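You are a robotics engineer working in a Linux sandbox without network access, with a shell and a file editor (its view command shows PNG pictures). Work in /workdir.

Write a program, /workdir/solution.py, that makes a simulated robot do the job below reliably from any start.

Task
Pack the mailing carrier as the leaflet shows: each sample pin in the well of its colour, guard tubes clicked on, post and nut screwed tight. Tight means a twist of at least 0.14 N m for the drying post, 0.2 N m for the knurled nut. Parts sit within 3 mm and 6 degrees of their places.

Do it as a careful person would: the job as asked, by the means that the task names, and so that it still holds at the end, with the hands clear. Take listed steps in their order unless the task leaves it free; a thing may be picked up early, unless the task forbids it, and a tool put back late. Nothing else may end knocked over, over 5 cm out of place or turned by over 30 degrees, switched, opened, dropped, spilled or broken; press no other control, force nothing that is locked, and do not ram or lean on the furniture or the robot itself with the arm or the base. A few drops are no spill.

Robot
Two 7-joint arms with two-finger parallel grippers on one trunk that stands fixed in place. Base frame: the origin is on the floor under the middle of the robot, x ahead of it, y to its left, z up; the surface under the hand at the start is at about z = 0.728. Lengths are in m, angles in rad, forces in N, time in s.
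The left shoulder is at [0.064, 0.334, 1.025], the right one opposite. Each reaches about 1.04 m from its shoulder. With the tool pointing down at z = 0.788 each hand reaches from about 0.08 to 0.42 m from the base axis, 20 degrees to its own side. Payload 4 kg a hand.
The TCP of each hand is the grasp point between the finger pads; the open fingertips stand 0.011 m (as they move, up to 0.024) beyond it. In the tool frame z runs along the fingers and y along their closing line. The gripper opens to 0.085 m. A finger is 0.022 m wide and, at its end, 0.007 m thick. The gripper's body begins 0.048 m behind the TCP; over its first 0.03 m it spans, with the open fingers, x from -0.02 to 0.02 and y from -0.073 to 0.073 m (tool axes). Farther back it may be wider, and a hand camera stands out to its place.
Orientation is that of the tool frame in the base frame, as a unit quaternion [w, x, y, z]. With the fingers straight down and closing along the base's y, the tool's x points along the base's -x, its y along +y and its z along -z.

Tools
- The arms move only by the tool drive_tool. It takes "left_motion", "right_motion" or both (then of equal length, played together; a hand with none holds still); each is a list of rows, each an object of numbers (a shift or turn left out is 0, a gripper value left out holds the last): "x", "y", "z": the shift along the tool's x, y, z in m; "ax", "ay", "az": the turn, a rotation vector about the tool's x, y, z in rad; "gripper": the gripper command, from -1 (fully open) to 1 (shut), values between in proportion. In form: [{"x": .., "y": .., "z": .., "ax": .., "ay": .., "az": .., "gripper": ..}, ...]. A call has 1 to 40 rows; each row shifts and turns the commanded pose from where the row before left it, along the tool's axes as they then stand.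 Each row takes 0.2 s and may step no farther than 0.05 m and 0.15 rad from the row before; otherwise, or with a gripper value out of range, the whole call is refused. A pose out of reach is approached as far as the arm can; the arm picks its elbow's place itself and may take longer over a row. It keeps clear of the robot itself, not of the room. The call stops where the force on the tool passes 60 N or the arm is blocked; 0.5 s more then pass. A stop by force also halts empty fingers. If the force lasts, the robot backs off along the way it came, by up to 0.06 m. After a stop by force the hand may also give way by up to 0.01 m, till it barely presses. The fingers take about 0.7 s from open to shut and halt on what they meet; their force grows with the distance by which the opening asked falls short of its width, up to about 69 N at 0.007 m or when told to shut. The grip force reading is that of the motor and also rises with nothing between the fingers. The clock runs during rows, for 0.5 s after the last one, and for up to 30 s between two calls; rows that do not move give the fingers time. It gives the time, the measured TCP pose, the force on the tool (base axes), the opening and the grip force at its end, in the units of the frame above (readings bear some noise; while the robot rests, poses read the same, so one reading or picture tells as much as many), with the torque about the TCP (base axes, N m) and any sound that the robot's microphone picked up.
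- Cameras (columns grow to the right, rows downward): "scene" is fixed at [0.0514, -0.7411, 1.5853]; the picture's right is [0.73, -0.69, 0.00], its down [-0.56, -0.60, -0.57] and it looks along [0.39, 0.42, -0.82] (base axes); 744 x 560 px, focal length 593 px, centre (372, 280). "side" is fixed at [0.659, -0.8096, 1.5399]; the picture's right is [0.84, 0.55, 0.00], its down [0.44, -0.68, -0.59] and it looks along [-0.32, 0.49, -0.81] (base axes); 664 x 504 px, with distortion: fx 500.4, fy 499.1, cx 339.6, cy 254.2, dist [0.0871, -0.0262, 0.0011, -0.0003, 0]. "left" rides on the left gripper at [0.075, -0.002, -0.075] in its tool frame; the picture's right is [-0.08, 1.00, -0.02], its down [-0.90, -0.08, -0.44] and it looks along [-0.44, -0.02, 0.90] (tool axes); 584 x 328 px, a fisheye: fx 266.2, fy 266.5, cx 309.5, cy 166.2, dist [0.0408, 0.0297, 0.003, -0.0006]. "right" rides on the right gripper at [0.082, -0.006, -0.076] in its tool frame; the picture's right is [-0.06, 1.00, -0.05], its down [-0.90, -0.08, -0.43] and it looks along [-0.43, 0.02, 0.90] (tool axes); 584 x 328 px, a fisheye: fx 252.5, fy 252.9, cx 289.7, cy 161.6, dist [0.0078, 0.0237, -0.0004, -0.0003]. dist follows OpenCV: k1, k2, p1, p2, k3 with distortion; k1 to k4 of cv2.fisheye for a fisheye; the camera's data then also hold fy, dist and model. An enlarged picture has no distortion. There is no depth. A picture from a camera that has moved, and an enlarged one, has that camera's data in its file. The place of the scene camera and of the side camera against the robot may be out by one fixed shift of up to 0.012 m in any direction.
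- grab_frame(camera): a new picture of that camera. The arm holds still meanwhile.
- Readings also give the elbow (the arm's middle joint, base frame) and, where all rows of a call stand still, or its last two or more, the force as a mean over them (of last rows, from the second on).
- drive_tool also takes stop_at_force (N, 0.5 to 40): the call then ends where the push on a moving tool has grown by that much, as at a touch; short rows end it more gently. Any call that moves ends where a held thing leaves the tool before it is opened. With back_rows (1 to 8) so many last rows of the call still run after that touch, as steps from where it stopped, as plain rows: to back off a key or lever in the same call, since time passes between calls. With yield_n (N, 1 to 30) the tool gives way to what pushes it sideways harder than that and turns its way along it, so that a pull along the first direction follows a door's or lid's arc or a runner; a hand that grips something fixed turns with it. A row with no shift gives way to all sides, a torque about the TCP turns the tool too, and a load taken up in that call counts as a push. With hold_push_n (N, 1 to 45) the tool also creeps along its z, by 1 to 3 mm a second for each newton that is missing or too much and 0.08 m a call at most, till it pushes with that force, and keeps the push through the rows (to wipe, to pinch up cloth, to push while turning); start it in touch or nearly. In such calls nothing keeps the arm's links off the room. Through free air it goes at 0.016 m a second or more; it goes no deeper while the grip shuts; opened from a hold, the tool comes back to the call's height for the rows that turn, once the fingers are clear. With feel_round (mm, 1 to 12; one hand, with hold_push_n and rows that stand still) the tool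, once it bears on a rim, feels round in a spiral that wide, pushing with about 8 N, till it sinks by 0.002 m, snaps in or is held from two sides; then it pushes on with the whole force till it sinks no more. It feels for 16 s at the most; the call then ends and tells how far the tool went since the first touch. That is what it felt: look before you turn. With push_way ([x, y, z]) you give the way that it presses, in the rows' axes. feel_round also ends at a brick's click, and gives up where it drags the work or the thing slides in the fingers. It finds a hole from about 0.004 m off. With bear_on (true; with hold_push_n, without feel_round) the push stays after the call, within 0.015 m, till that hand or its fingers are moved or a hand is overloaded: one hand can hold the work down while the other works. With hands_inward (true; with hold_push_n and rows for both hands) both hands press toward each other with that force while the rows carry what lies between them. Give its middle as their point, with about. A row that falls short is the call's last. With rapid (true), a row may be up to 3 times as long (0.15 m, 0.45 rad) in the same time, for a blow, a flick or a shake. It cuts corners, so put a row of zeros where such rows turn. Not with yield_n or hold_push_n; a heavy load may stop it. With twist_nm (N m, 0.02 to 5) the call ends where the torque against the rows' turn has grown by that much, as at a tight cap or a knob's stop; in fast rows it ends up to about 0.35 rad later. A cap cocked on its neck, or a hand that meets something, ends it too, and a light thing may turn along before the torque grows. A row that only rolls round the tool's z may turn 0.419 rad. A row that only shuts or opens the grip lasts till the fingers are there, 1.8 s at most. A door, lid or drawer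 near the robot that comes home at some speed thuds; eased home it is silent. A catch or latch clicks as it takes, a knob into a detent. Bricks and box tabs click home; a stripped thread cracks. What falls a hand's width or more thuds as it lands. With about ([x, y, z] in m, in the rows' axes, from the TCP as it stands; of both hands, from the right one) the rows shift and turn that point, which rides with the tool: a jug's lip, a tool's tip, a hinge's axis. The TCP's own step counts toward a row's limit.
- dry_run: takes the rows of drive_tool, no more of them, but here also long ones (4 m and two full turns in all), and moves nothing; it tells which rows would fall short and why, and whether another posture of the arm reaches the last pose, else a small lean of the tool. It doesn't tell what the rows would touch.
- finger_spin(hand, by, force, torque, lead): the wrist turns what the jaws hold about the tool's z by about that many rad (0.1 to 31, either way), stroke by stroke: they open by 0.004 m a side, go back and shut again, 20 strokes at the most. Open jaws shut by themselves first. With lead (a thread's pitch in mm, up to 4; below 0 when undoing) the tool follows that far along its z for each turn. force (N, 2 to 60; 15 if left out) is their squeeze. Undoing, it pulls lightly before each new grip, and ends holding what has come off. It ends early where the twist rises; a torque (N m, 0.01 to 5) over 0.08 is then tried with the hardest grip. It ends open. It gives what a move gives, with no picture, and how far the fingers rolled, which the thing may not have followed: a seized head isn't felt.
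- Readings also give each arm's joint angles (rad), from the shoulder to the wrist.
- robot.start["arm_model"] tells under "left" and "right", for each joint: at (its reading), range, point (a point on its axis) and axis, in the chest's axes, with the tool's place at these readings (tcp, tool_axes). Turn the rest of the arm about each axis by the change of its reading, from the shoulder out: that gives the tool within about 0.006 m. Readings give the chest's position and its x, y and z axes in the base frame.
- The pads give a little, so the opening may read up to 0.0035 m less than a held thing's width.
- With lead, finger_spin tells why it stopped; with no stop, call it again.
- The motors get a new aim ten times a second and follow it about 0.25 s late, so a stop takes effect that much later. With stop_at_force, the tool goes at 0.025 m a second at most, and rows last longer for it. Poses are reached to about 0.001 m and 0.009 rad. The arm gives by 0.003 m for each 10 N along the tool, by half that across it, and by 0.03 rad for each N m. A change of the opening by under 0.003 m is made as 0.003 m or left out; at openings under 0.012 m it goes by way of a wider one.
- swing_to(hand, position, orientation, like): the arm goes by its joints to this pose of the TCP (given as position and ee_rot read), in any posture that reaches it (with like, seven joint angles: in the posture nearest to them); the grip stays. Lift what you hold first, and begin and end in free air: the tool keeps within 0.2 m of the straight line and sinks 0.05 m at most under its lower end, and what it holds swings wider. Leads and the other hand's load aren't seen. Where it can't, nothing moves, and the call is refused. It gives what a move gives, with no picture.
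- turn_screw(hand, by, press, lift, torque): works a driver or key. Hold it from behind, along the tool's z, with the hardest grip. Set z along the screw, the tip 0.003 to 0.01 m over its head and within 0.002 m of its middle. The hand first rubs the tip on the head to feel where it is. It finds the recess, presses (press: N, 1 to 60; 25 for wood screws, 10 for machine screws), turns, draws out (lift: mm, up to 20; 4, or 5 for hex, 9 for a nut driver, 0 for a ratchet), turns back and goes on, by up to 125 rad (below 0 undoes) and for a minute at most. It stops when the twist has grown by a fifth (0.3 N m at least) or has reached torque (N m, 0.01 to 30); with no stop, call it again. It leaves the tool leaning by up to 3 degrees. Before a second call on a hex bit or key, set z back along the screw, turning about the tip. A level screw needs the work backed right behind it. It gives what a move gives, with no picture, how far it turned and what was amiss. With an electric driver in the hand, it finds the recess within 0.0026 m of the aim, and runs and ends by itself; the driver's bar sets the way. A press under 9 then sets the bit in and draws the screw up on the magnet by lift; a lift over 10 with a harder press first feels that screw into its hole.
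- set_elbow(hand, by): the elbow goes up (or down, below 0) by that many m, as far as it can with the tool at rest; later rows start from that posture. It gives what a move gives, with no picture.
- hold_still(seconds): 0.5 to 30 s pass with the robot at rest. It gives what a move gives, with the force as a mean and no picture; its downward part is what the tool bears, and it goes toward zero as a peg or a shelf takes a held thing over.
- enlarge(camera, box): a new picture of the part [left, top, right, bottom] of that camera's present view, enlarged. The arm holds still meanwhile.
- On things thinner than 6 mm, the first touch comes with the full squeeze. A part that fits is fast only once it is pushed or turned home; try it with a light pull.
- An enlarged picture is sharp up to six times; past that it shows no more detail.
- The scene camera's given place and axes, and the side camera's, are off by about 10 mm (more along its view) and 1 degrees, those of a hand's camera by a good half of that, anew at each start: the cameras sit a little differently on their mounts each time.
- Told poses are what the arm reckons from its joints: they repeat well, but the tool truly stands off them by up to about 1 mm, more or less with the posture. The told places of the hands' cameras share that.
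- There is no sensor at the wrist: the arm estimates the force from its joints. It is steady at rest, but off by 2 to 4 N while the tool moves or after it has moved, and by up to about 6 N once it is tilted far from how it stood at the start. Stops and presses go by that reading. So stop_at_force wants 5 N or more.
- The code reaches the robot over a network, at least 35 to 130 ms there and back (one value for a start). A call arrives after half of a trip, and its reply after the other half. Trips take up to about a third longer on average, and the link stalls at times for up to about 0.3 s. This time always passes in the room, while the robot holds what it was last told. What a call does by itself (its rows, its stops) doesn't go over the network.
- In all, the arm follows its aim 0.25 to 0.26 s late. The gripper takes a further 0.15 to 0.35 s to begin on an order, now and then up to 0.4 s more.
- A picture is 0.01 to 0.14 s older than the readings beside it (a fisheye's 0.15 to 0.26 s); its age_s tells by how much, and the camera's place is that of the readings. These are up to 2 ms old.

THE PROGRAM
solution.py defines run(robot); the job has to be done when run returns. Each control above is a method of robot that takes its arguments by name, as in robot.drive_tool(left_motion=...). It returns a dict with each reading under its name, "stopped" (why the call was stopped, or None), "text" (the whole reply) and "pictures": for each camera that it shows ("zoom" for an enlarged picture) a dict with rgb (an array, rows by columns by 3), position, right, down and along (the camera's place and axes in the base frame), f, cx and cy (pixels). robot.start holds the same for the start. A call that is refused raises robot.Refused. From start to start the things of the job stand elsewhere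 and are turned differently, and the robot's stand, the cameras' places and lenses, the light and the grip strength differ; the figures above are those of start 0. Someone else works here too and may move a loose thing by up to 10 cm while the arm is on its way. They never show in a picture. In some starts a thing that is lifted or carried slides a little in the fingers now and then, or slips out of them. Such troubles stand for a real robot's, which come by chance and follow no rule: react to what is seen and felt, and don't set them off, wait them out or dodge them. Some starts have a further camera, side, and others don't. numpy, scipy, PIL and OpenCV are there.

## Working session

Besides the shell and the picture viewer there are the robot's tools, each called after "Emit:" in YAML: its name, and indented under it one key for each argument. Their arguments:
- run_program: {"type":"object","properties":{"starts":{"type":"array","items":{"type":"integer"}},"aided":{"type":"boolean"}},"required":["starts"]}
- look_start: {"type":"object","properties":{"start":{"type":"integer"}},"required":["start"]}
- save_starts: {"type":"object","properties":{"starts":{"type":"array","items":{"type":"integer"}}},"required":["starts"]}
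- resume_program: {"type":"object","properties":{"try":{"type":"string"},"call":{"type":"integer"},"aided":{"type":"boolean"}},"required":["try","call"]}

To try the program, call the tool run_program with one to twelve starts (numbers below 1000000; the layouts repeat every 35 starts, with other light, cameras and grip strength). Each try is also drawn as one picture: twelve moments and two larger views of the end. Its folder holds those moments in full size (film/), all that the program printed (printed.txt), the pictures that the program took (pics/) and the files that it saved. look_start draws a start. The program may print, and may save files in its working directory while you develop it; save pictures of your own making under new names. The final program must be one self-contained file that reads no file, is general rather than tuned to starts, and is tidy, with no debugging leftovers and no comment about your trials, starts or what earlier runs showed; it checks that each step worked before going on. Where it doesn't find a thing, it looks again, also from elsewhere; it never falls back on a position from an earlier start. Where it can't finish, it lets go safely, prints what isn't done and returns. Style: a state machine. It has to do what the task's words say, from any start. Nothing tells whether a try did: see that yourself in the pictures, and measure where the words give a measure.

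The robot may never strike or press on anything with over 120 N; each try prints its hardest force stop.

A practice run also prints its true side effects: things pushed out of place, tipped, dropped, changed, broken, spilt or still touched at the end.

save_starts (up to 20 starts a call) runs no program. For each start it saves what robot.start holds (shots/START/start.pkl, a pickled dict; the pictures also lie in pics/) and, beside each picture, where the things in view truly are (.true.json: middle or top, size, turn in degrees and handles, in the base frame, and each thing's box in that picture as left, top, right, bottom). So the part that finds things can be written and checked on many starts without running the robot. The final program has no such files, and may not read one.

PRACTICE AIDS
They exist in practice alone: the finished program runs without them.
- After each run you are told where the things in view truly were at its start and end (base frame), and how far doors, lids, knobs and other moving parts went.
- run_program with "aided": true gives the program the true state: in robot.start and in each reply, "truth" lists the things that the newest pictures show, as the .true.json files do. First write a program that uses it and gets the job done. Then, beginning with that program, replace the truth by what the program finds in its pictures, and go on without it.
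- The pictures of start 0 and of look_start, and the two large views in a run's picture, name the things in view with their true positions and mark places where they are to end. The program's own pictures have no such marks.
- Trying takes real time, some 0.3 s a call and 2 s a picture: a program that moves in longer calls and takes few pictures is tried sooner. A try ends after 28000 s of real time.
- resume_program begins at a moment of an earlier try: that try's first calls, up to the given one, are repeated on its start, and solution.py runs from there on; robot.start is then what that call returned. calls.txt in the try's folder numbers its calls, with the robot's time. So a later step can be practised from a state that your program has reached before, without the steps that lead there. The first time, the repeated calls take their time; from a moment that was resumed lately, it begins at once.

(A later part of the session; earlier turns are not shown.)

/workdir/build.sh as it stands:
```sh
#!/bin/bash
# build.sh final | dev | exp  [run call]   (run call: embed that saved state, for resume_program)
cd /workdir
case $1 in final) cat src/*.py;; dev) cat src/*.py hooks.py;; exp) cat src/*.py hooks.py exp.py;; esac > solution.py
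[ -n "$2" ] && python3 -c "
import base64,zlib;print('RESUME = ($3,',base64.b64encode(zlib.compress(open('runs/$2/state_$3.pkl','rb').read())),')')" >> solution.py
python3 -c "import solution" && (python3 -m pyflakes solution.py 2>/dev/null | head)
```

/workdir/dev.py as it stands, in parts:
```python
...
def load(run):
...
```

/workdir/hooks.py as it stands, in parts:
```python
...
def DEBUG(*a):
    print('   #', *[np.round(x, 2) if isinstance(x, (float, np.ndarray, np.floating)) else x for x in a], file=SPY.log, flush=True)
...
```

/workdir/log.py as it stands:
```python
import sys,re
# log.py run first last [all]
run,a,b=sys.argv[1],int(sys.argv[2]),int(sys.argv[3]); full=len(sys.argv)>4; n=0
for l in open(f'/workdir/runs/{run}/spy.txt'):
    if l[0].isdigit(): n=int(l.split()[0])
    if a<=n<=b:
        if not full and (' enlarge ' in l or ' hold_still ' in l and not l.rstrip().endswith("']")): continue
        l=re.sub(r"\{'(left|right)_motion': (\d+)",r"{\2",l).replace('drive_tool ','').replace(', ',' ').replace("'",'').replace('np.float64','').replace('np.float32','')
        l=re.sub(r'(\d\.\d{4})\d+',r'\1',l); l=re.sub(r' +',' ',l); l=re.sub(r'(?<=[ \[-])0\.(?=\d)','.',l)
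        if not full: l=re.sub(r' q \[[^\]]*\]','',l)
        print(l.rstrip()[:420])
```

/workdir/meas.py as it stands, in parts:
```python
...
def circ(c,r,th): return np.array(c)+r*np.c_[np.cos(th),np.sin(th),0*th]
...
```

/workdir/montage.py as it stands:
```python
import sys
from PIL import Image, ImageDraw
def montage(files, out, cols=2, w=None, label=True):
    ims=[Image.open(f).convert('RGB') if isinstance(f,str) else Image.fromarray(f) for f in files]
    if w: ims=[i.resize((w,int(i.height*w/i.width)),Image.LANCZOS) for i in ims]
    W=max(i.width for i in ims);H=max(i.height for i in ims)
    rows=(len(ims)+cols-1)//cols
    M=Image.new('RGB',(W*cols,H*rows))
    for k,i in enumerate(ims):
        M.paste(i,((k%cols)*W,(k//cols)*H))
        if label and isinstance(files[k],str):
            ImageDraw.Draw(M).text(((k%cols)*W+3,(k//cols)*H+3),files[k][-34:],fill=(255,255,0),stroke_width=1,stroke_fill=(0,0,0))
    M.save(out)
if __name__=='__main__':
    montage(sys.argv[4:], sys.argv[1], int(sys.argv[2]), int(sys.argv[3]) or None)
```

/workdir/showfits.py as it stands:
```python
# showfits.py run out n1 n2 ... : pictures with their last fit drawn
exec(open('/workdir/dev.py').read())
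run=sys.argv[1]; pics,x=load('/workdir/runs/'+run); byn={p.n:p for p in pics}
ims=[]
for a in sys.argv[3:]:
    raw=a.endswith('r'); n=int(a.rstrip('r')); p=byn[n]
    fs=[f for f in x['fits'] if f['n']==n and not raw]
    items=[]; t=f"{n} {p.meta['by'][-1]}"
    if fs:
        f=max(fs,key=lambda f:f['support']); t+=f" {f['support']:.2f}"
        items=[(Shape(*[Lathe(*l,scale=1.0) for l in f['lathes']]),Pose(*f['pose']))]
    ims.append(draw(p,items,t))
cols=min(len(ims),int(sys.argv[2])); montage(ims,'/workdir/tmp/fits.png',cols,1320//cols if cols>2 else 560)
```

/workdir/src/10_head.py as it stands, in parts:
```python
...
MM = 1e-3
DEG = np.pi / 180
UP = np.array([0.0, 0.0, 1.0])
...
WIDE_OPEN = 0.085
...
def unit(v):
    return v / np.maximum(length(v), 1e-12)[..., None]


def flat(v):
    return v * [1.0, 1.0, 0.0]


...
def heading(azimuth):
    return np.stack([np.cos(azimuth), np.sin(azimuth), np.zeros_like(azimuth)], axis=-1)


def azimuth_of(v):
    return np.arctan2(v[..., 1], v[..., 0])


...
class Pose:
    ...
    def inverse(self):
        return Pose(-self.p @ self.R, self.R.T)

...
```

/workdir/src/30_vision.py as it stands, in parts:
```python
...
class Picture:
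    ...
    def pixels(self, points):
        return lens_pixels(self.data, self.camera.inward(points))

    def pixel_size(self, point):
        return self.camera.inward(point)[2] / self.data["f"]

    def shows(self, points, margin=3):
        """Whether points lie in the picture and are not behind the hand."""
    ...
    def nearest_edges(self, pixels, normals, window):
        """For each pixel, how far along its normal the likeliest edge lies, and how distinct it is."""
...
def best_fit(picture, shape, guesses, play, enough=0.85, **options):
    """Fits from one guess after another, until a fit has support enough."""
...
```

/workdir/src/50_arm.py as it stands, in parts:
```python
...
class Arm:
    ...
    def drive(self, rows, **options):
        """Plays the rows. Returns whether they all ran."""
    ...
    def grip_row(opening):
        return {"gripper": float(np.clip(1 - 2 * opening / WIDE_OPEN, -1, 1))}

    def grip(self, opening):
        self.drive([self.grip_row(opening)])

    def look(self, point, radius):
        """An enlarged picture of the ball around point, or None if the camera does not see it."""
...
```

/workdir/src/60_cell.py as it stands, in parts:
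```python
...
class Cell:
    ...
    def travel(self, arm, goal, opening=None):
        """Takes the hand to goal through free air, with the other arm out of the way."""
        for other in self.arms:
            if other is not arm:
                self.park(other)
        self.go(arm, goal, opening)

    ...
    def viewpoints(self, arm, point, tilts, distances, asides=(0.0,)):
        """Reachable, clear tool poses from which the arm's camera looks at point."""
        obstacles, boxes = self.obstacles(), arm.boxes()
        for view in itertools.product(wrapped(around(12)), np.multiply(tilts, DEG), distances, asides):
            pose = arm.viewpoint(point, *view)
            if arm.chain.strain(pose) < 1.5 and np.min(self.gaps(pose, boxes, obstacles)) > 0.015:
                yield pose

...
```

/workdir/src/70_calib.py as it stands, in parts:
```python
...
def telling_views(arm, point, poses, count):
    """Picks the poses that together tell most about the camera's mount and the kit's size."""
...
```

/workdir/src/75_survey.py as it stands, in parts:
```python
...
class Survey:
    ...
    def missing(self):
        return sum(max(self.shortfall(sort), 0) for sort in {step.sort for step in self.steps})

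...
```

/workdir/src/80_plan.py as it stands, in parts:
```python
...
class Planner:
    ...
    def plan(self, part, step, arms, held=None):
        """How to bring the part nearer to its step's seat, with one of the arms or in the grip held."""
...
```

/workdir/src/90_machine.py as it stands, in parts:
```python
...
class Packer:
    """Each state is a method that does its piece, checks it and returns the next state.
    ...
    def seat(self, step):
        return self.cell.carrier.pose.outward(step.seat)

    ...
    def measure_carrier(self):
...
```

```bash
cd /workdir && grep -n "STATE align" -B1 runs/009_start10/spy.txt | cut -c1-40; python3 log.py 009_start10 150 386 | grep -E "insert|screw|spun|start yaw|stopped|tightened|checked|set_elbow" | grep -v "# fit" | cut -c1-330 | sed 's/{by: 12.0 force: 15 lead: 1.25 torque: .06}//'
```

```text
228-205 296.8 carry/travel drive_tool l 
229:   # STATE align
--
319-261 466.7 carry/travel drive_tool r 
320:   # STATE align
--
372-295 506.3 carry/travel drive_tool r 
373:   # STATE align
--
426-330 546.9 carry/travel drive_tool l 
427:   # STATE align
157 236.8 look_down/travel/park set_elbow r {by: .3} p [.314 -.4479 1.0598] F [-.1 .9 .5] M [.14 .0 .02] w .0851 .1 [right hand out of reach approached as far as the arm can: row 1]
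159 239.6 visit/look_down/travel set_elbow l {by: .3} p [.4222 .4201 1.054] F [.5 .1 .7] M [-.08 .16 .02] w .0851 .1 [left hand out of reach approached as far as the arm can: row 1]
173 254.8 look_down/travel/park set_elbow l {by: .3} p [.3142 .4478 1.0602] F [.5 -.4 .5] M [.05 .15 .05] w .0851 .1 [left hand out of reach approached as far as the arm can: row 1]
175 258.5 visit/look_down/travel set_elbow r {by: .3} p [.2452 -.5022 1.0649] F [1.4 .4 .3] M [.03 .34 .05] w .0851 .0 [right hand out of reach approached as far as the arm can: row 1]
193 284.2 state/approach/travel set_elbow l {by: .3} p [.5367 .1519 .8895] F [.6 -.1 1.1] M [-.02 .19 .15] w .036 .0 [left hand out of reach approached as far as the arm can: row 1]
214 303.3 insert l {8 stop_at_force: 7} p [.4904 -.0278 .8318] F [.4 -.6 1.9] M [.12 .11 .19] w .0239 17.4 ["stopped in row 8 (left hand): the force on the tool changed by as much as was asked; the commanded pose now lies on the rows line as far along as the tool got"]
 # inserted post [-.06 .2 3.82]
 # start yaw 55.34 part [-.25 .13 3.7 ] .83
220 363.0 screw finger_spin l  p [.4894 -.0281 .8308] F [1.1 -.5 1.3] M [.1 .26 .02] w .036 .0 [fingers rolled: 12.008 strokes: 5]
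 # stopped None [stopped text time chest position chest axes fingers rolled strokes pictures]
 # spun yaw 53.9 part [ .08 -.03 1.35] .9
224 423.0 screw finger_spin l  p [.4897 -.028 .8296] F [.8 .0 .1] M [.01 .23 .03] w .0367 .2 [fingers rolled: 8.884 strokes: 5 stopped: the twist at the wrist rose to the torque asked for]
 # stopped the twist at the wrist rose to the torque asked for [stopped text time chest position chest axes fingers rolled strokes pictures]
 # spun yaw 53.8 part [-.07 .16 -.12] .74
228 426.0 screw l {5} p [.4898 -.0278 .8289] F [.4 1.3 .2] M [-.25 .07 .12] w .0367 .1
229 427.1 screw/grip l {1} p [.4902 -.0277 .8294] F [1.9 .6 .1] M [-.08 .15 .09] w .0239 29.9
230 428.7 screw l {5 hold_push_n: 20} p [.4903 -.0278 .8293] F [-2.6 6.2 19.6] M [.06 .36 .08] w .0239 29.6
231 430.2 screw l {5 hold_push_n: 20} p [.4902 -.0278 .8293] F [-2.2 6.8 20.2] M [.03 .4 .24] w .0239 29.8
232 431.8 screw l {5 hold_push_n: 20} p [.4901 -.0278 .8293] F [-2.3 4.8 20.9] M [.41 .34 .2] w .0239 29.4
233 433.3 screw l {5 hold_push_n: 20} p [.49 -.0278 .8292] F [-2.2 5.9 19.5] M [.12 .42 .23] w .0239 29.5
234 434.8 screw l {5 hold_push_n: 20} p [.49 -.0283 .829] F [-1.8 6.4 20.4] M [.07 .52 .21] w .0236 30.0
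235 436.4 screw l {5 hold_push_n: 20} p [.4904 -.0288 .8287] F [-3.1 4.9 19.9] M [-.08 .24 .46] w .0236 29.6
236 437.9 screw/grip l {1} p [.4904 -.0287 .8287] F [.3 1.9 .0] M [-.28 .17 .08] w .0367 .1
 # tightened yaw 52.83 part [ .1 .15 -.1 ] .75
 # checked post [-.09 .09 -.17] .26 .78
270 476.0 insert r {16 stop_at_force: 7} p [.4904 -.0277 .8463] F [2.0 2.6 3.9] M [-.55 .39 .14] w .0353 29.1
 # inserted cover [.49 .54 1.06]
 # checked cover [-.24 .37 1.24] .11 .87
280 485.6 inspect/look_down/travel set_elbow r {by: .3} p [.2618 .0616 .9349] F [-.3 .8 1.7] M [-.11 -.07 .1] w .0851 .0 [right hand out of reach approached as far as the arm can: row 1]
304 512.3 insert r {13 stop_at_force: 7} p [.4917 -.027 .8813] F [.9 -.3 2.1] M [.27 .25 .11] w .0252 8.9 ["stopped in row 7 (right hand): the force on the tool changed by as much as was asked; the commanded pose now lies on the rows line as far along as the tool got"]
 # inserted washer [ .31 .09 17.14]
 # checked washer [ .05 -.16 -.5 ] .21 .46
315 526.2 inspect/look_down/travel set_elbow l {by: .3} p [.2444 -.141 .9229] F [1.3 .0 1.0] M [.07 .2 .08] w .0851 .1 [left hand out of reach approached as far as the arm can: row 1]
339 553.0 insert l {9 stop_at_force: 7} p [.4893 -.0269 .8862] F [-1.7 1.6 .6] M [.05 -.04 .07] w .0281 18.0 ["stopped in row 6 (left hand): the force on the tool changed by as much as was asked; the commanded pose now lies on the rows line as far along as the tool got"]
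 # inserted nut [-.13 -.41 10.65]
 # start yaw 52.86 part [ .37 -.16 10.66] .73
345 620.8 screw finger_spin l  p [.4901 -.0268 .8827] F [1.0 -.3 .2] M [.09 .21 .12] w .0425 .0 [fingers rolled: 12.008 strokes: 7]
 # stopped None [stopped text time chest position chest axes fingers rolled strokes pictures]
 # spun yaw 52.86 part [ .16 -.15 7.05] .81
349 686.7 screw finger_spin l  p [.4903 -.0271 .883] F [.6 1.8 1.1] M [-.16 .13 .08] w .0419 .0 [fingers rolled: 10.315 strokes: 6]
 # stopped None [stopped text time chest position chest axes fingers rolled strokes pictures]
 # spun yaw 52.87 part [ .19 -.15 4.88] .77
353 762.4 screw finger_spin l  p [.4901 -.0273 .8827] F [1.2 .5 .3] M [.05 .34 .07] w .0416 .0 [fingers rolled: 10.926 strokes: 6]
 # stopped None [stopped text time chest position chest axes fingers rolled strokes pictures]
 # spun yaw 52.86 part [ .43 -.21 2.71] .74
357 792.7 screw finger_spin l  p [.4903 -.0271 .8828] F [1.4 .9 .9] M [-.02 .23 -.01] w .0419 .1 [fingers rolled: 2.985 strokes: 4 stopped: the twist at the wrist rose to the torque asked for]
 # stopped the twist at the wrist rose to the torque asked for [stopped text time chest position chest axes fingers rolled strokes pictures]
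 # spun yaw 52.85 part [ .43 -.16 2.05] .76
361 795.7 screw l {5} p [.4905 -.0273 .8829] F [.8 1.2 1.1] M [-.1 .12 .08] w .0419 .0
362 797.0 screw/grip l {1} p [.4904 -.0271 .883] F [.9 1.2 1.3] M [-.09 .13 .06] w .0281 29.6
363 798.5 screw l {5 hold_push_n: 20} p [.4904 -.0271 .883] F [-3.3 6.6 20.1] M [.0 .26 .08] w .0281 29.6
364 800.1 screw l {5 hold_push_n: 20} p [.4904 -.0273 .8828] F [-3.7 5.2 19.5] M [.1 .2 .14] w .0281 30.3
365 801.6 screw l {5 hold_push_n: 20} p [.4905 -.0273 .8828] F [-3.8 6.7 20.2] M [-.07 .12 .04] w .0281 29.7
366 803.2 screw l {5 hold_push_n: 20} p [.4903 -.0273 .8826] F [-3.0 7.9 20.4] M [-.28 .34 .03] w .0281 30.3
367 804.7 screw l {5 hold_push_n: 20} p [.4905 -.0273 .8826] F [-3.6 5.7 18.9] M [.01 .32 .02] w .0281 29.9
368 806.2 screw l {5 hold_push_n: 20} p [.4904 -.0273 .8825] F [-3.5 6.6 19.4] M [-.02 .17 .07] w .0281 30.0
369 807.8 screw l {5 hold_push_n: 20} p [.4905 -.0273 .8824] F [-.6 4.8 18.1] M [-.02 .5 .05] w .0281 29.9
370 809.3 screw l {5 hold_push_n: 20} p [.4904 -.0273 .8823] F [-2.4 6.0 21.7] M [.1 .49 .1] w .0281 29.9
371 810.9 screw l {5 hold_push_n: 20} p [.4905 -.0273 .8822] F [-1.3 5.5 19.9] M [-.01 .57 -.04] w .0281 29.8
372 812.4 screw l {5 hold_push_n: 20} p [.4904 -.0274 .882] F [.4 4.9 19.6] M [.04 .89 -.07] w .0281 29.7
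373 813.9 screw l {5 hold_push_n: 20} p [.4905 -.0273 .8819] F [-.6 5.3 18.7] M [-.03 .55 .07] w .0281 29.5
374 815.5 screw l {5 hold_push_n: 20} p [.4905 -.0273 .8818] F [-1.8 5.6 19.3] M [-.14 .46 .04] w .0281 30.4
375 817.0 screw l {5 hold_push_n: 20} p [.4905 -.0274 .8818] F [-1.0 6.0 20.2] M [-.04 .59 -.07] w .0281 29.7
376 818.5 screw l {5 hold_push_n: 20} p [.4905 -.0274 .8817] F [-3.1 4.3 19.5] M [.11 .32 .11] w .0281 29.9
377 820.1 screw l {5 hold_push_n: 20} p [.4904 -.0274 .8815] F [-1.2 5.6 21.6] M [.12 .54 .01] w .0281 29.2
378 822.0 screw/grip l {1} p [.4905 -.0272 .8815] F [.7 .8 .6] M [-.08 .02 -.02] w .04 .0
 # tightened yaw 52.85 part [ .16 -.05 1.99] .78
 # checked nut [ .18 -.02 2.28] .41 .75
```

```bash
cd /workdir && for s in 11 4; do python3 log.py 009_start$s 120 470 | grep -E "insert|screw|spun|start yaw|tightened|checked|SETBACK" | grep -v "# fit" | sed 's/{by: 12.0 force: 15 lead: 1.25 torque: .06}//; s/"stopped in row.*/STOP/; s/{5 hold_push_n: 20}//; s/the twist at the wrist rose to the torque asked for/TWIST/' | cut -c1-200; echo; done
```

```text
 # SETBACK the post is not where it was
148 218.2 insert l {8 stop_at_force: 7} p [.6055 -.0185 .8379] F [.4 -.1 1.0] M [.14 .0 .06] w .0245 31.7 [STOP
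 # inserted post [-.1 .2 5.3]
 # start yaw 18.48 part [-.16 .15 5.16] .79
154 276.2 screw finger_spin l  p [.6053 -.0189 .836] F [.2 .0 1.0] M [.11 .05 -.03] w .036 .1 [fingers rolled: 12.008 strokes: 5]
 # spun yaw 18.46 part [.25 .1 3.02] .83
158 338.5 screw finger_spin l  p [.6058 -.0193 .8345] F [-1.1 .8 .4] M [-.01 -.02 .04] w .036 .0 [fingers rolled: 12.008 strokes: 5]
 # spun yaw 18.48 part [.19 .08 .74] .79
162 383.2 screw finger_spin l  p [.6062 -.0195 .835] F [-.1 .1 1.5] M [.07 -.01 .06] w .036 .1 [fingers rolled: 4.869 strokes: 4 stopped: TWIST]
 # spun yaw 18.49 part [-.17 .19 -.15] .74
166 386.3 screw l {5} p [.6059 -.019 .8348] F [-.3 .4 1.8] M [.16 -.01 .0] w .036 .0
167 388.4 screw/grip l {1} p [.6063 -.0194 .835] F [.0 1.1 2.0] M [.09 .01 .09] w .0239 64.2
168 389.9 screw l  p [.6062 -.0194 .835] F [-4.8 5.2 20.5] M [.18 .21 .11] w .0239 64.7
169 391.5 screw l  p [.6062 -.0194 .835] F [-5.9 5.1 20.7] M [.34 .14 -.02] w .0239 64.5
170 393.0 screw l  p [.6062 -.0194 .8349] F [-6.3 6.0 20.5] M [.22 -.06 .23] w .0239 64.5
171 394.6 screw l  p [.6061 -.0194 .8349] F [-6.5 5.0 19.9] M [.39 -.02 .19] w .0239 64.7
172 396.1 screw l  p [.6061 -.0195 .8349] F [-6.7 6.9 20.0] M [.04 -.09 .27] w .0239 64.6
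173 397.6 screw l  p [.6066 -.0196 .8346] F [-5.2 5.3 20.4] M [-.04 .29 .65] w .0239 64.1
174 399.2 screw/grip l {1} p [.6066 -.0195 .8345] F [.4 1.0 .7] M [.03 .1 -.05] w .0369 .0
 # tightened yaw 18.45 part [-.13 .22 -.27] .78
 # checked post [-.05 .04 -.35] .16 .8
208 439.9 insert r {16 stop_at_force: 7} p [.5982 -.0245 .8548] F [.0 -2.3 1.3] M [.24 -.08 .12] w .0353 50.9
 # inserted cover [-.61 -.19 1.44]
 # checked cover [-.38 -.09 1.9 ] .28 .86
241 471.5 insert r {13 stop_at_force: 7} p [.6036 -.0202 .8706] F [.0 .6 2.8] M [-.12 .05 -.04] w .0264 14.7
 # inserted washer [.61 .24 .98]
 # checked washer [ .34 .14 -.83] .25 .89
274 500.9 insert r {9 stop_at_force: 7} p [.6073 -.0175 .891] F [.3 .1 -.7] M [-.09 .12 -.03] w .0279 31.4 [STOP
 # inserted nut [ .19 -.12 10.82]
 # start yaw 18.46 part [ .18 -.15 10.64] .7
280 556.9 screw finger_spin r  p [.6059 -.0187 .8913] F [.6 .1 .6] M [.02 -.04 -.02] w .0415 .0 [fingers rolled: 12.008 strokes: 5]
 # spun yaw 18.46 part [.23 .04 8.53] .84
284 617.6 screw finger_spin r  p [.6067 -.0186 .8896] F [.2 -1.4 1.0] M [.2 -.07 .03] w .0415 .1 [fingers rolled: 12.008 strokes: 5]
 # spun yaw 18.46 part [.05 .12 6. ] .76
288 685.3 screw finger_spin r  p [.6064 -.0181 .8873] F [-.1 .2 1.1] M [-.1 -.1 -.03] w .0415 .1 [fingers rolled: 12.008 strokes: 5]
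 # spun yaw 18.45 part [.42 .08 3.88] .76
292 751.7 screw finger_spin r  p [.6052 -.0185 .8855] F [.4 -.3 2.5] M [-.12 .04 .1] w .0415 .0 [fingers rolled: 10.507 strokes: 6 stopped: TWIST]
 # spun yaw 18.44 part [.26 .27 1.61] .72
296 754.7 screw r {5} p [.6052 -.0185 .8857] F [.1 .6 .8] M [-.12 -.02 -.03] w .0415 .0
297 756.0 screw/grip r {1} p [.6052 -.0183 .8855] F [.3 .6 1.0] M [-.1 -.01 -.01] w .0279 64.1
298 757.6 screw r  p [.6053 -.0182 .8855] F [-7.8 -2.6 20.9] M [-.3 .24 -.04] w .0279 64.4
299 759.1 screw r  p [.6054 -.0182 .8855] F [-4.1 -1.4 20.3] M [-.52 .45 .06] w .0279 64.6
300 760.7 screw r  p [.6054 -.0182 .8854] F [-5.3 -2.3 19.8] M [-.14 .36 .18] w .0279 65.0
301 762.2 screw r  p [.6054 -.0182 .8854] F [-8.0 -4.0 19.7] M [.04 .13 .07] w .0279 64.2
302 763.8 screw r  p [.6053 -.0182 .8853] F [-7.3 -3.3 20.0] M [-.16 .2 .05] w .0279 64.7
303 765.3 screw r  p [.6053 -.0182 .8852] F [-7.7 -2.5 20.9] M [-.43 .53 .18] w .0279 64.5
304 766.9 screw r  p [.6053 -.0182 .8851] F [-7.9 -3.4 20.9] M [-.09 .19 .12] w .0279 65.0
305 768.4 screw r  p [.6053 -.0182 .885] F [-6.7 -2.9 21.0] M [-.4 .59 .05] w .0279 64.3
306 770.0 screw r  p [.6055 -.0178 .8847] F [-7.8 -2.9 19.1] M [-.11 .0 .02] w .0279 64.6
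307 771.5 screw r  p [.6055 -.0178 .8846] F [-6.6 -2.3 18.8] M [-.05 .32 .19] w .0279 64.9
308 773.1 screw r  p [.6055 -.0179 .8845] F [-6.0 -1.4 19.6] M [-.19 .1 .2] w .0279 64.8
309 774.6 screw r  p [.6055 -.0178 .8844] F [-6.1 -4.0 21.0] M [.12 .5 .07] w .0279 64.5
310 776.1 screw r  p [.6055 -.0179 .8843] F [-2.4 -2.5 19.8] M [-.03 .64 .24] w .0279 64.8
311 777.7 screw r  p [.6055 -.0178 .8843] F [-3.6 -2.8 19.5] M [.27 .33 .01] w .0279 64.8
312 779.4 screw r  p [.6055 -.0179 .8842] F [-4.0 -2.8 19.3] M [.17 .62 .27] w .0279 64.9
313 781.1 screw/grip r {1} p [.6055 -.0179 .8842] F [.3 -.8 .8] M [.08 .06 .03] w .0397 .1
 # tightened yaw 18.44 part [.27 .43 1.85] .81
 # checked nut [ .06 -.07 2.85] .59 .73
 # SETBACK the nut is not on its seat
 # SETBACK stopped in row 4 (right hand): the arm was blocked; the commanded pose is now the measured one

269 392.2 insert l {9 stop_at_force: 7} p [.563 -.0037 .8371] F [.9 1.3 2.3] M [-.15 .27 -.1] w .0235 20.9 [STOP
 # inserted post [-.15 .15 3.93]
 # start yaw 6.71 part [-.13 .13 3.82] .79
275 443.4 screw finger_spin l  p [.5623 -.0038 .8351] F [-.3 .8 .5] M [-.05 .02 -.07] w .0356 .0 [fingers rolled: 12.008 strokes: 5]
 # spun yaw 4.83 part [ .2 -.01 1.34] .87
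279 498.2 screw finger_spin l  p [.5622 -.0041 .8338] F [.6 2.2 1.5] M [-.28 .2 .09] w .0356 .0 [fingers rolled: 9.006 strokes: 5 stopped: TWIST]
 # spun yaw 3.48 part [ .06 .27 -.19] .79
283 501.5 screw l {5} p [.5623 -.0036 .8339] F [2.3 1.8 1.1] M [-.19 .41 -.03] w .0356 .1
284 502.9 screw/grip l {1} p [.5621 -.0038 .8338] F [1.6 1.2 1.2] M [-.13 .35 .05] w .024 36.8
285 504.5 screw l  p [.5622 -.0038 .8338] F [-4.2 5.9 20.7] M [.02 .65 .03] w .024 37.0
286 506.1 screw l  p [.5622 -.0038 .8338] F [-6.0 5.4 21.2] M [.08 .4 .08] w .024 36.8
287 507.7 screw l  p [.5623 -.0037 .8338] F [-6.5 5.2 20.4] M [.03 .37 .12] w .024 36.9
288 509.3 screw l  p [.5623 -.0037 .8338] F [-5.9 6.9 19.9] M [-.23 .39 .21] w .024 36.2
289 510.9 screw l  p [.5644 -.0044 .8338] F [-3.9 5.0 20.1] M [-.08 .44 .33] w .024 36.9
290 512.6 screw/grip l {1} p [.5644 -.0044 .8338] F [.9 .1 -.2] M [.08 .22 .09] w .0367 .1
 # tightened yaw 1.39 part [-.07 .09 -.18] .75
 # checked post [ 0. .1 -.38] .12 .75
 # SETBACK the cover has shifted
338 570.3 insert r {16 stop_at_force: 7} p [.5567 -.0095 .8543] F [.1 -1.3 3.5] M [-.11 -.48 -.08] w .0356 36.4
 # inserted cover [-.67 .2 1.27]
 # checked cover [-.6 -.28 1.66] .31 .82
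372 609.7 insert r {13 stop_at_force: 7} p [.5622 -.0055 .8722] F [.0 -1.3 -1.3] M [.15 -.23 .12] w .026 11.9
 # inserted washer [-.27 .06 2.65]
 # checked washer [-.27 .07 -.04] .13 .95
405 643.2 insert r {9 stop_at_force: 7} p [.5654 -.0038 .8896] F [.1 -1.1 .3] M [.08 -.06 .11] w .0275 22.4 [STOP
 # inserted nut [-.83 -.81 8.19]
 # start yaw 1.39 part [.05 .01 9.38] .66
411 698.6 screw finger_spin r  p [.5654 -.0007 .8889] F [.7 -.2 -.3] M [.1 -.06 .06] w .042 .1 [fingers rolled: 12.008 strokes: 5]
 # SETBACK the carrier is not where it was
 # SETBACK the nut is not where it was
 # SETBACK the nut is not where it was
```

```bash
cd /workdir && grep "# fit" runs/009_start10/spy.txt | tail -62 | awk '{print $3,$5,$7,$9}' | tr '\n' ';'
```

```text
measure_load 90 0.81 0.94;measure_carrier 91 0.86 0.71;measure_carrier 92 0.87 0.71;screw 93 0.75 0.95;screw 93 0.83 0.94;measure_carrier 94 0.92 0.74;screw 95 0.9 1.0;measure_carrier 96 0.91 0.76;screw 97 0.74 1.0;measure_carrier 98 0.89 0.75;screw 99 0.75 1.0;measure_carrier 100 0.82 0.99;check 101 0.78 1.0;approach 103 0.84 0.98;approach 103 0.88 0.98;take 104 0.92 0.95;measure_load 105 0.85 0.94;measure_load 106 0.79 0.94;measure_carrier 107 0.75 1.0;measure_load 108 0.82 0.94;measure_carrier 109 0.75 1.0;measure_load 110 0.8 0.94;measure_carrier 111 0.62 0.97;measure_carrier 112 0.63 1.0;check 113 0.87 0.93;approach 115 0.95 1.0;take 116 0.92 1.0;measure_load 117 0.83 0.87;measure_load 118 0.81 0.87;measure_carrier 119 0.8 0.85;measure_load 120 0.81 0.87;measure_carrier 121 0.79 0.85;measure_load 122 0.86 0.87;measure_carrier 123 0.86 0.81;measure_carrier 124 0.73 0.99;check 125 0.46 0.67;approach 127 0.81 1.0;take 128 0.8 1.0;measure_load 129 0.76 1.0;measure_load 130 0.71 1.0;measure_carrier 131 0.72 0.86;measure_load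 132 0.69 1.0;measure_carrier 133 0.73 0.84;measure_load 134 0.74 1.0;measure_carrier 135 0.8 0.75;measure_carrier 136 0.8 0.75;screw 137 0.39 1.0;screw 137 0.73 1.0;measure_carrier 138 0.68 0.77;screw 139 0.29 1.0;screw 139 0.75 1.0;screw 139 0.81 1.0;measure_carrier 140 0.71 0.78;screw 141 0.77 1.0;measure_carrier 142 0.79 0.75;screw 143 0.73 1.0;measure_carrier 144 0.82 0.75;screw 145 0.76 1.0;measure_carrier 146 0.85 0.75;screw 147 0.77 1.0;measure_carrier 148 0.63 0.98;check 149 0.75 0.96;
```

```bash
cd /workdir && python3 showfits.py 009_start10 4 128r 129 111 113 124 131 145 149
```

```text
(no output)
```

View /workdir/tmp/fits.png

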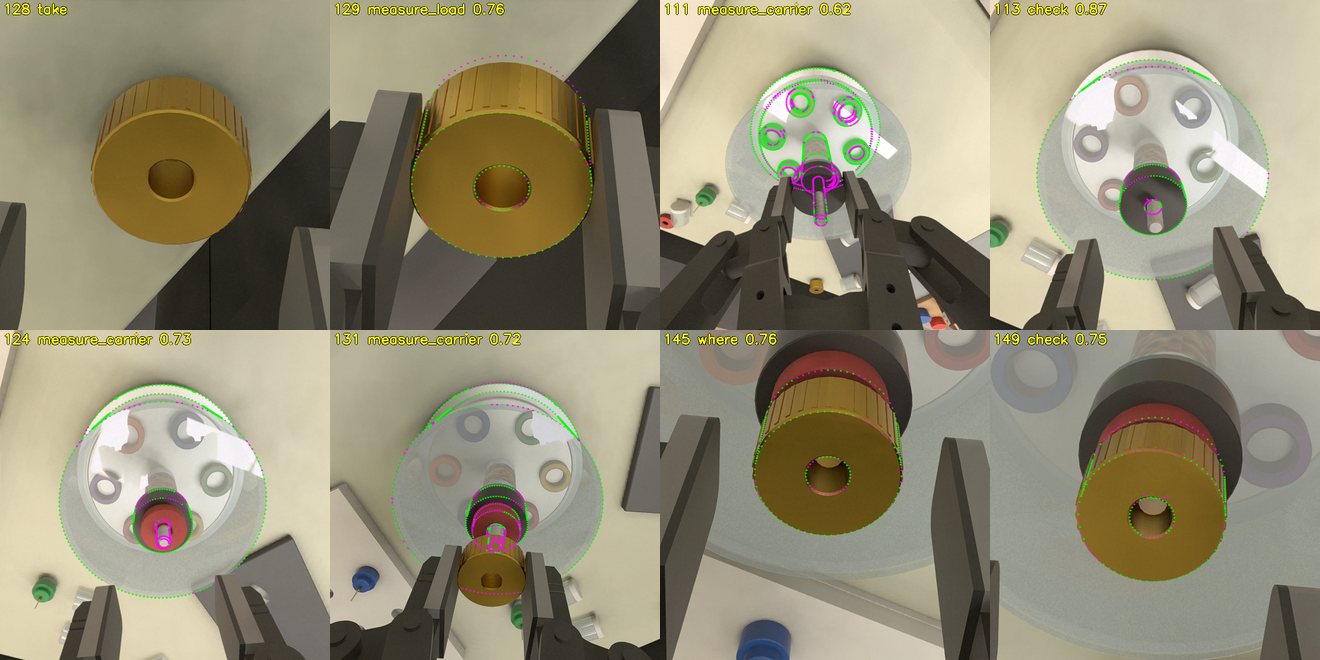

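```bash
cd /workdir && cat > circ.py <<'EOF'
exec(open('/workdir/dev.py').read())
def circle(pics, c, r, arc=180, free=(0,1,2,3), win=1.2):
    """fit a level circle over several pictures; arc: half-angle about the side facing the camera (negative: far side)"""
    x=np.array([*c,r]); free=list(free)
    for it in range(8):
        J=[];E=[];W=[]
        for p in pics:
            a=azimuth_of(p.camera.p-x[:3])+np.linspace(-1,1,90)*abs(arc)*DEG+(np.pi if arc<0 else 0)
            f=lambda x,a=a: p.pixels(x[:3]+x[3]*heading(a))
            u=f(x); n=unit(f(x,a+1e-3)-u)[:,::-1]*[1,-1]; ok=p.shows(x[:3]+x[3]*heading(a))
            w=max((win*MM*(0.6**it))/p.pixel_size(x[:3]),1.5)
            o,d=p.nearest_edges(u,n,w)
            J.append(np.stack([((f(x+1e-5*e)-u)*n).sum(1)/1e-5 for e in np.eye(4)[free]],1)); E.append(o); W.append(ok*d/(1+(o/(0.5*w))**2))
        J,E,W=np.vstack(J),np.concatenate(E),np.concatenate(W)
        x[free]+=np.linalg.lstsq(J*W[:,None],E*W,rcond=None)[0]
    return x, np.mean((W>0)&(abs(E)<1))
EOF
cat > tmp/n.py <<'EOF'
exec(open('/workdir/circ.py').read())
for s in (10,11,4):
    pics,x=load(f'runs/009_start{s}'); byn={p.n:p for p in pics}; sc=x['scale']; T=x['table']; print('start',s,'scale',round(sc,4))
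    F=[f for f in x['fits'] if len(f['lathes'])==1 and abs(f['lathes'][0][0][-1,1]/sc-.016)<1e-4]
    def show(name,res,ref): print('  ',name,'xyz',((res[0][:3]-ref)/MM/sc).round(2),'r',(res[0][3]/MM/sc).round(2),'ok',round(res[1],2))
    G=[f for f in F if f['by'] in('approach','take') and f['pose'][0][2]<T+.03 and f['support']>.6]; P=[byn[n] for n in {f['n'] for f in G}]; P.append(byn[min(p.n for p in P)-1]); p0=G[-1]['pose'][0]; ref=flat(p0)+UP*T
    print('  tilt',G[-1]['pose'][1][:,2])
    top=circle(P,p0+UP*.016*sc,.0138*sc); show('top',top,ref)
    show('bore',circle(P,top[0][:3],.0040*sc,free=(3,),win=.6),ref)
    show('bottom',circle(P,top[0][:3]-UP*.0138*sc,top[0][3],50,free=(2,),win=.8),ref)
    B=x['base'][0]
    for f in [f for f in F if f['by']=='check']:
        P=[byn[f['n']],byn[f['n']-2],byn[f['n']-1]]
        top=circle(P,f['pose'][0]+UP*.016*sc,.0138*sc); show('seated top',top,flat(f['pose'][0])+UP*T)
    # stud top, after the post's check
    f=[f for f in x['fits'] if f['by']=='check'][0]; P=[byn[f['n']],byn[f['n']-1],byn[f['n']-2]]; ref=flat(f['pose'][0])+UP*T
    show('post shoulder',circle(P,f['pose'][0]+UP*.0704*sc,.01214*sc,120),ref)
    show('stud top',circle(P,f['pose'][0]+UP*.1089*sc,.0028*sc,win=.5),ref)
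    f=[f for f in x['fits'] if f['by']=='check'][1]; P=[byn[f['n']],byn[f['n']-1],byn[f['n']-2]]
    show('knob top',circle(P,f['pose'][0]+UP*.0926*sc,.0175*sc),ref)
    show('cover top',circle(P,f['pose'][0]+UP*.0769*sc,.0644*sc),ref)
    f=[f for f in x['fits'] if f['by']=='check'][2]; P=[byn[f['n']],byn[f['n']-1]]
    show('washer top',circle(P,f['pose'][0]+UP*.00835*sc,.01303*sc,free=(0,1,2)),ref)
EOF
python3 tmp/n.py; python3 showfits.py 009_start10 3 101 125 125r
```

```text
start 10 scale 0.9965
  tilt [ 0.005 -0.021  1.   ]
   top xyz [ 0.35 -0.74 18.07] r 13.81 ok 0.82
   bore xyz [ 0.35 -0.74 18.07] r 4.04 ok 0.53
   bottom xyz [ 0.35 -0.74  4.41] r 13.81 ok 0.86
   seated top xyz [  0.54   0.45 135.52] r 13.8 ok 0.69
   post shoulder xyz [ 0.34  0.47 89.54] r 12.05 ok 0.89
   stud top xyz [  0.36   0.14 129.15] r 2.8 ok 0.63
   knob top xyz [  0.09  -0.23 106.72] r 17.88 ok 0.83
   cover top xyz [ 0.42  0.09 92.12] r 64.71 ok 0.67
   washer top xyz [  2.1    0.34 118.91] r 13.03 ok 0.52
start 11 scale 1.0026
  tilt [0.012 0.008 1.   ]
   top xyz [-1.32 -0.35 26.22] r 14.2 ok 0.78
   bore xyz [-1.32 -0.35 26.22] r 4.18 ok 0.88
   bottom xyz [-1.32 -0.35 13.6 ] r 14.2 ok 0.88
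   seated top xyz [  0.41   0.74 134.02] r 14.03 ok 0.84
   post shoulder xyz [ 0.45 -0.55 89.38] r 11.73 ok 0.9
   stud top xyz [  0.29  -0.46 128.17] r 2.75 ok 0.49
   knob top xyz [  1.08  -0.02 114.1 ] r 17.06 ok 0.81
   cover top xyz [ 0.52 -0.62 88.61] r 66.05 ok 0.63
   washer top xyz [  1.98   0.32 117.56] r 13.03 ok 0.93
start 4 scale 1.0083
  tilt [0.015 0.007 1.   ]
   top xyz [-0.33 -0.17 16.61] r 14.04 ok 0.67
   bore xyz [-0.33 -0.17 16.61] r 4.09 ok 0.71
   bottom xyz [-0.33 -0.17  3.05] r 14.04 ok 0.34
   post shoulder xyz [ 0.03 -0.98 91.06] r 11.88 ok 0.78
   stud top xyz [ -0.14  -0.57 129.15] r 2.77 ok 0.52
   knob top xyz [ -0.53   0.21 102.68] r 18.33 ok 0.9
   cover top xyz [-0.14  0.71 92.42] r 64.69 ok 0.67
   washer top xyz [  0.43   1.19 117.11] r 13.03 ok 0.94
```

View /workdir/tmp/fits.png

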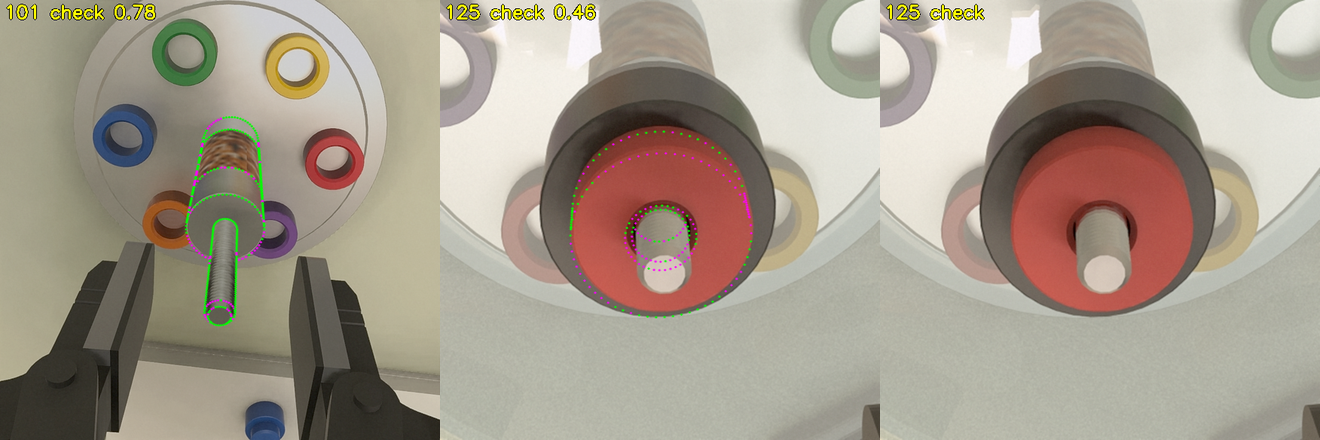

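```bash
cd /workdir && grep -E "^(224|228|235) " runs/009_start10/spy.txt | sed 's/.* q /q /' | cut -c1-60; python3 - <<'EOF'
import pickle
s=pickle.load(open('/workdir/shots/10/start.pkl','rb')); print(s['arm_model']['left']['range'], s['arm_model']['right']['range'])
EOF
cat > exp.py <<'EOF'
_choose = Packer.choose
def all_round(self, point, radius):
    for arm in self.cell.arms:
        poses = [p for p in self.cell.viewpoints(arm, point, (-45, -30, 0, 25), (0.17, 0.24), (0,))]
        for pose in telling_views(arm, point, poses, 7):
            self.cell.travel(arm, pose, WIDE_OPEN)
            arm.look(point, radius); arm.look(self.cell.carrier.middle, 0.1)
def choose(self):
    if not hasattr(self, 'cut') and not self.survey.missing():
        self.cut = True
        self.steps[:] = self.steps[12:] + self.steps[:12]
    if hasattr(self, 'cut') and self.steps and self.steps[0].kind == 'pin':
        self.steps[:] = []
        all_round(self, self.cell.carrier.pose.p + UP * 0.115, 0.04)
    return _choose(self)
Packer.choose = choose
def rolls(angle, step):
    n = int(np.ceil(abs(angle) / step)); return [{"az": float(angle / n)}] * n if n else []
def screw(self):
    arm, step, part = self.arm, self.plan.step, self.plan.part
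    def where(text):
        try: self.measure_carrier()
        except Setback: pass
        pic = arm.look(part.middle, part.shape.reach + 0.012)
        f = best_fit(pic, part.shape, [Pose(self.seat(step) + UP * h * MM, np.eye(3)) for h in (0, 3, 6, 9, 12)], [.5 * MM, .5 * MM, 4 * MM, .02, .02, .01], screens=[self.cell.carrier])
        DEBUG(text, 'yaw', azimuth_of(self.cell.carrier.pose.R[:, 0]) / DEG, self.cell.carrier.pose.p / MM, 'part', (f.pose.p - self.seat(step)) / MM, f.support)
        return (f.pose.p - self.seat(step))[2] - (1.8 * MM if part.kind == 'nut' else 0)
    h = where('start')
    def regrip():
        arm.drive([arm.grip_row(self.plan.grip.opening)] + rolls(-2.7 - arm.joints[6], 0.4))
        h = where('spun')
        arm.grip(self.plan.grip.width - 5 * MM)
        return h
    for _ in range(16):
        room = 2.7 - arm.joints[6]; fast = np.clip((h - 0.7 * MM) / (1.25 * MM) * 2 * np.pi, 0, room)
        if fast > 0.3 and not arm.drive(rolls(fast, 0.3), hold_push_n=10, twist_nm=0.3): DEBUG('early stop')
        elif fast < room - 0.1: break
        h = regrip()
    regrip(); arm.grip(0.0)
    arm.drive([{}] * 4, hold_push_n=20)
    for _ in range(70):
        if arm.joints[6] > 2.6: regrip(); arm.grip(0.0); arm.drive([{}] * 4, hold_push_n=20)
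        arm.drive(rolls(0.15, 0.05) + [{}] * 2, hold_push_n=20)
        if arm.moment[2] > 0.5: break
    where('tight')
    for _ in range(6):
        arm.drive([{}] * 3 + rolls(0.04, 0.05) + [{}] * 2, hold_push_n=40)
    arm.grip(self.plan.grip.opening)
    where('overtight')
    arm.in_hand = arm.tool.inverse() @ Pose(self.seat(step), np.eye(3))
    if part.kind == 'nut': step.seat = step.seat + UP * 2 * MM
    return self.check
Packer.screw = screw
Packer.PATIENCE = 3
LIMIT = 1200
EOF
./build.sh exp 009_start10 205; sed -n 203,208p runs/009_start10/calls.txt | cut -c1-100
```

```text
q [0.5, 0.8, -0.4, 1.4, 0.3, 1.0, 0.9] ['fingers rolled: 8.8
q [0.6, 0.8, -0.2, 1.4, 0.2, 1.0, 0.4] 
q [0.5, 0.8, -0.3, 1.4, 0.3, 1.0, 0.8] 
[[-3.05433, 3.05433], [-2.19911, 2.19911], [-3.05433, 3.05433], [0.03491, 2.53073], [-3.05433, 3.05433], [-2.04204, 2.04204], [-3.05433, 3.05433]] [[-3.05433, 3.05433], [-2.19911, 2.19911], [-3.05433, 3.05433], [0.03491, 2.53073], [-3.05433, 3.05433], [-2.04204, 2.04204], [-3.05433, 3.05433]]
203 294.8 s hold_still
204 294.8 s enlarge
205 296.8 s drive_tool
206 297.9 s hold_still
207 297.9 s enlarge
208 298.0 s enlarge
```

Emit:
resume_program:
  try: "009_start10"
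  call: 205

```text
start 10: the program ran to its end; ended at 1009 s after 499 calls; force stops 0; side effects: none; picture: runs/010_start10/film.png
truly, at the start (base frame, m): carrier base middle [0.492, -0.029, 0.745], turned -65.0 degrees; red sample pin middle [0.452, 0.274, 0.751], turned 2.0 degrees; yellow sample pin middle [0.27, 0.183, 0.751], turned -29.0 degrees; green sample pin middle [0.345, 0.047, 0.751], turned -56.0 degrees; blue sample pin middle [0.474, 0.143, 0.757], turned 69.0 degrees; orange sample pin middle [0.521, 0.257, 0.751], turned 116.0 degrees; purple sample pin middle [0.591, 0.234, 0.751], turned 74.0 degrees; carrier cover middle [0.557, -0.271, 0.775], turned -6.0 degrees; sealing washer middle [0.249, 0.085, 0.733], turned 104.0 degrees; guard tube middle [0.296, -0.246, 0.751], turned 157.0 degrees; guard tube middle [0.266, -0.1, 0.74], turned -40.0 degrees; guard tube middle [0.403, -0.157, 0.751], turned -13.0 degrees; guard tube middle [0.288, 0.069, 0.74], turned -165.0 degrees; guard tube middle [0.34, -0.002, 0.74], turned 88.0 degrees; guard tube middle [0.229, -0.33, 0.74], turned -161.0 degrees; drying post middle [0.538, 0.152, 0.798], turned 174.0 degrees
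truly, at the end (base frame, m): carrier base middle [0.498, -0.035, 0.745], turned -122.0 degrees; red sample pin middle [0.452, 0.274, 0.751], turned 2.0 degrees; yellow sample pin middle [0.27, 0.183, 0.751], turned -29.0 degrees; green sample pin middle [0.345, 0.047, 0.751], turned -56.0 degrees; blue sample pin middle [0.474, 0.143, 0.757], turned 69.0 degrees; orange sample pin middle [0.521, 0.257, 0.751], turned 116.0 degrees; purple sample pin middle [0.591, 0.234, 0.751], turned 74.0 degrees; carrier cover middle [0.498, -0.035, 0.79], turned -158.0 degrees; sealing washer middle [0.498, -0.035, 0.841], turned -31.0 degrees; guard tube middle [0.296, -0.246, 0.751], turned 157.0 degrees; guard tube middle [0.266, -0.1, 0.74], turned -40.0 degrees; guard tube middle [0.403, -0.157, 0.751], turned -13.0 degrees; guard tube middle [0.285, 0.003, 0.74], turned -10.0 degrees; guard tube middle [0.34, -0.002, 0.74], turned 88.0 degrees; guard tube middle [0.229, -0.33, 0.74], turned -161.0 degrees; drying post middle [0.498, -0.035, 0.803], turned -19.0 degrees
the carrier is packed
sim 1008.8 calls 704 real 1296 {'hold_still': 58, 'enlarge': 152, 'drive_tool': 1058, 'set_elbow': 7} cpu 22
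```

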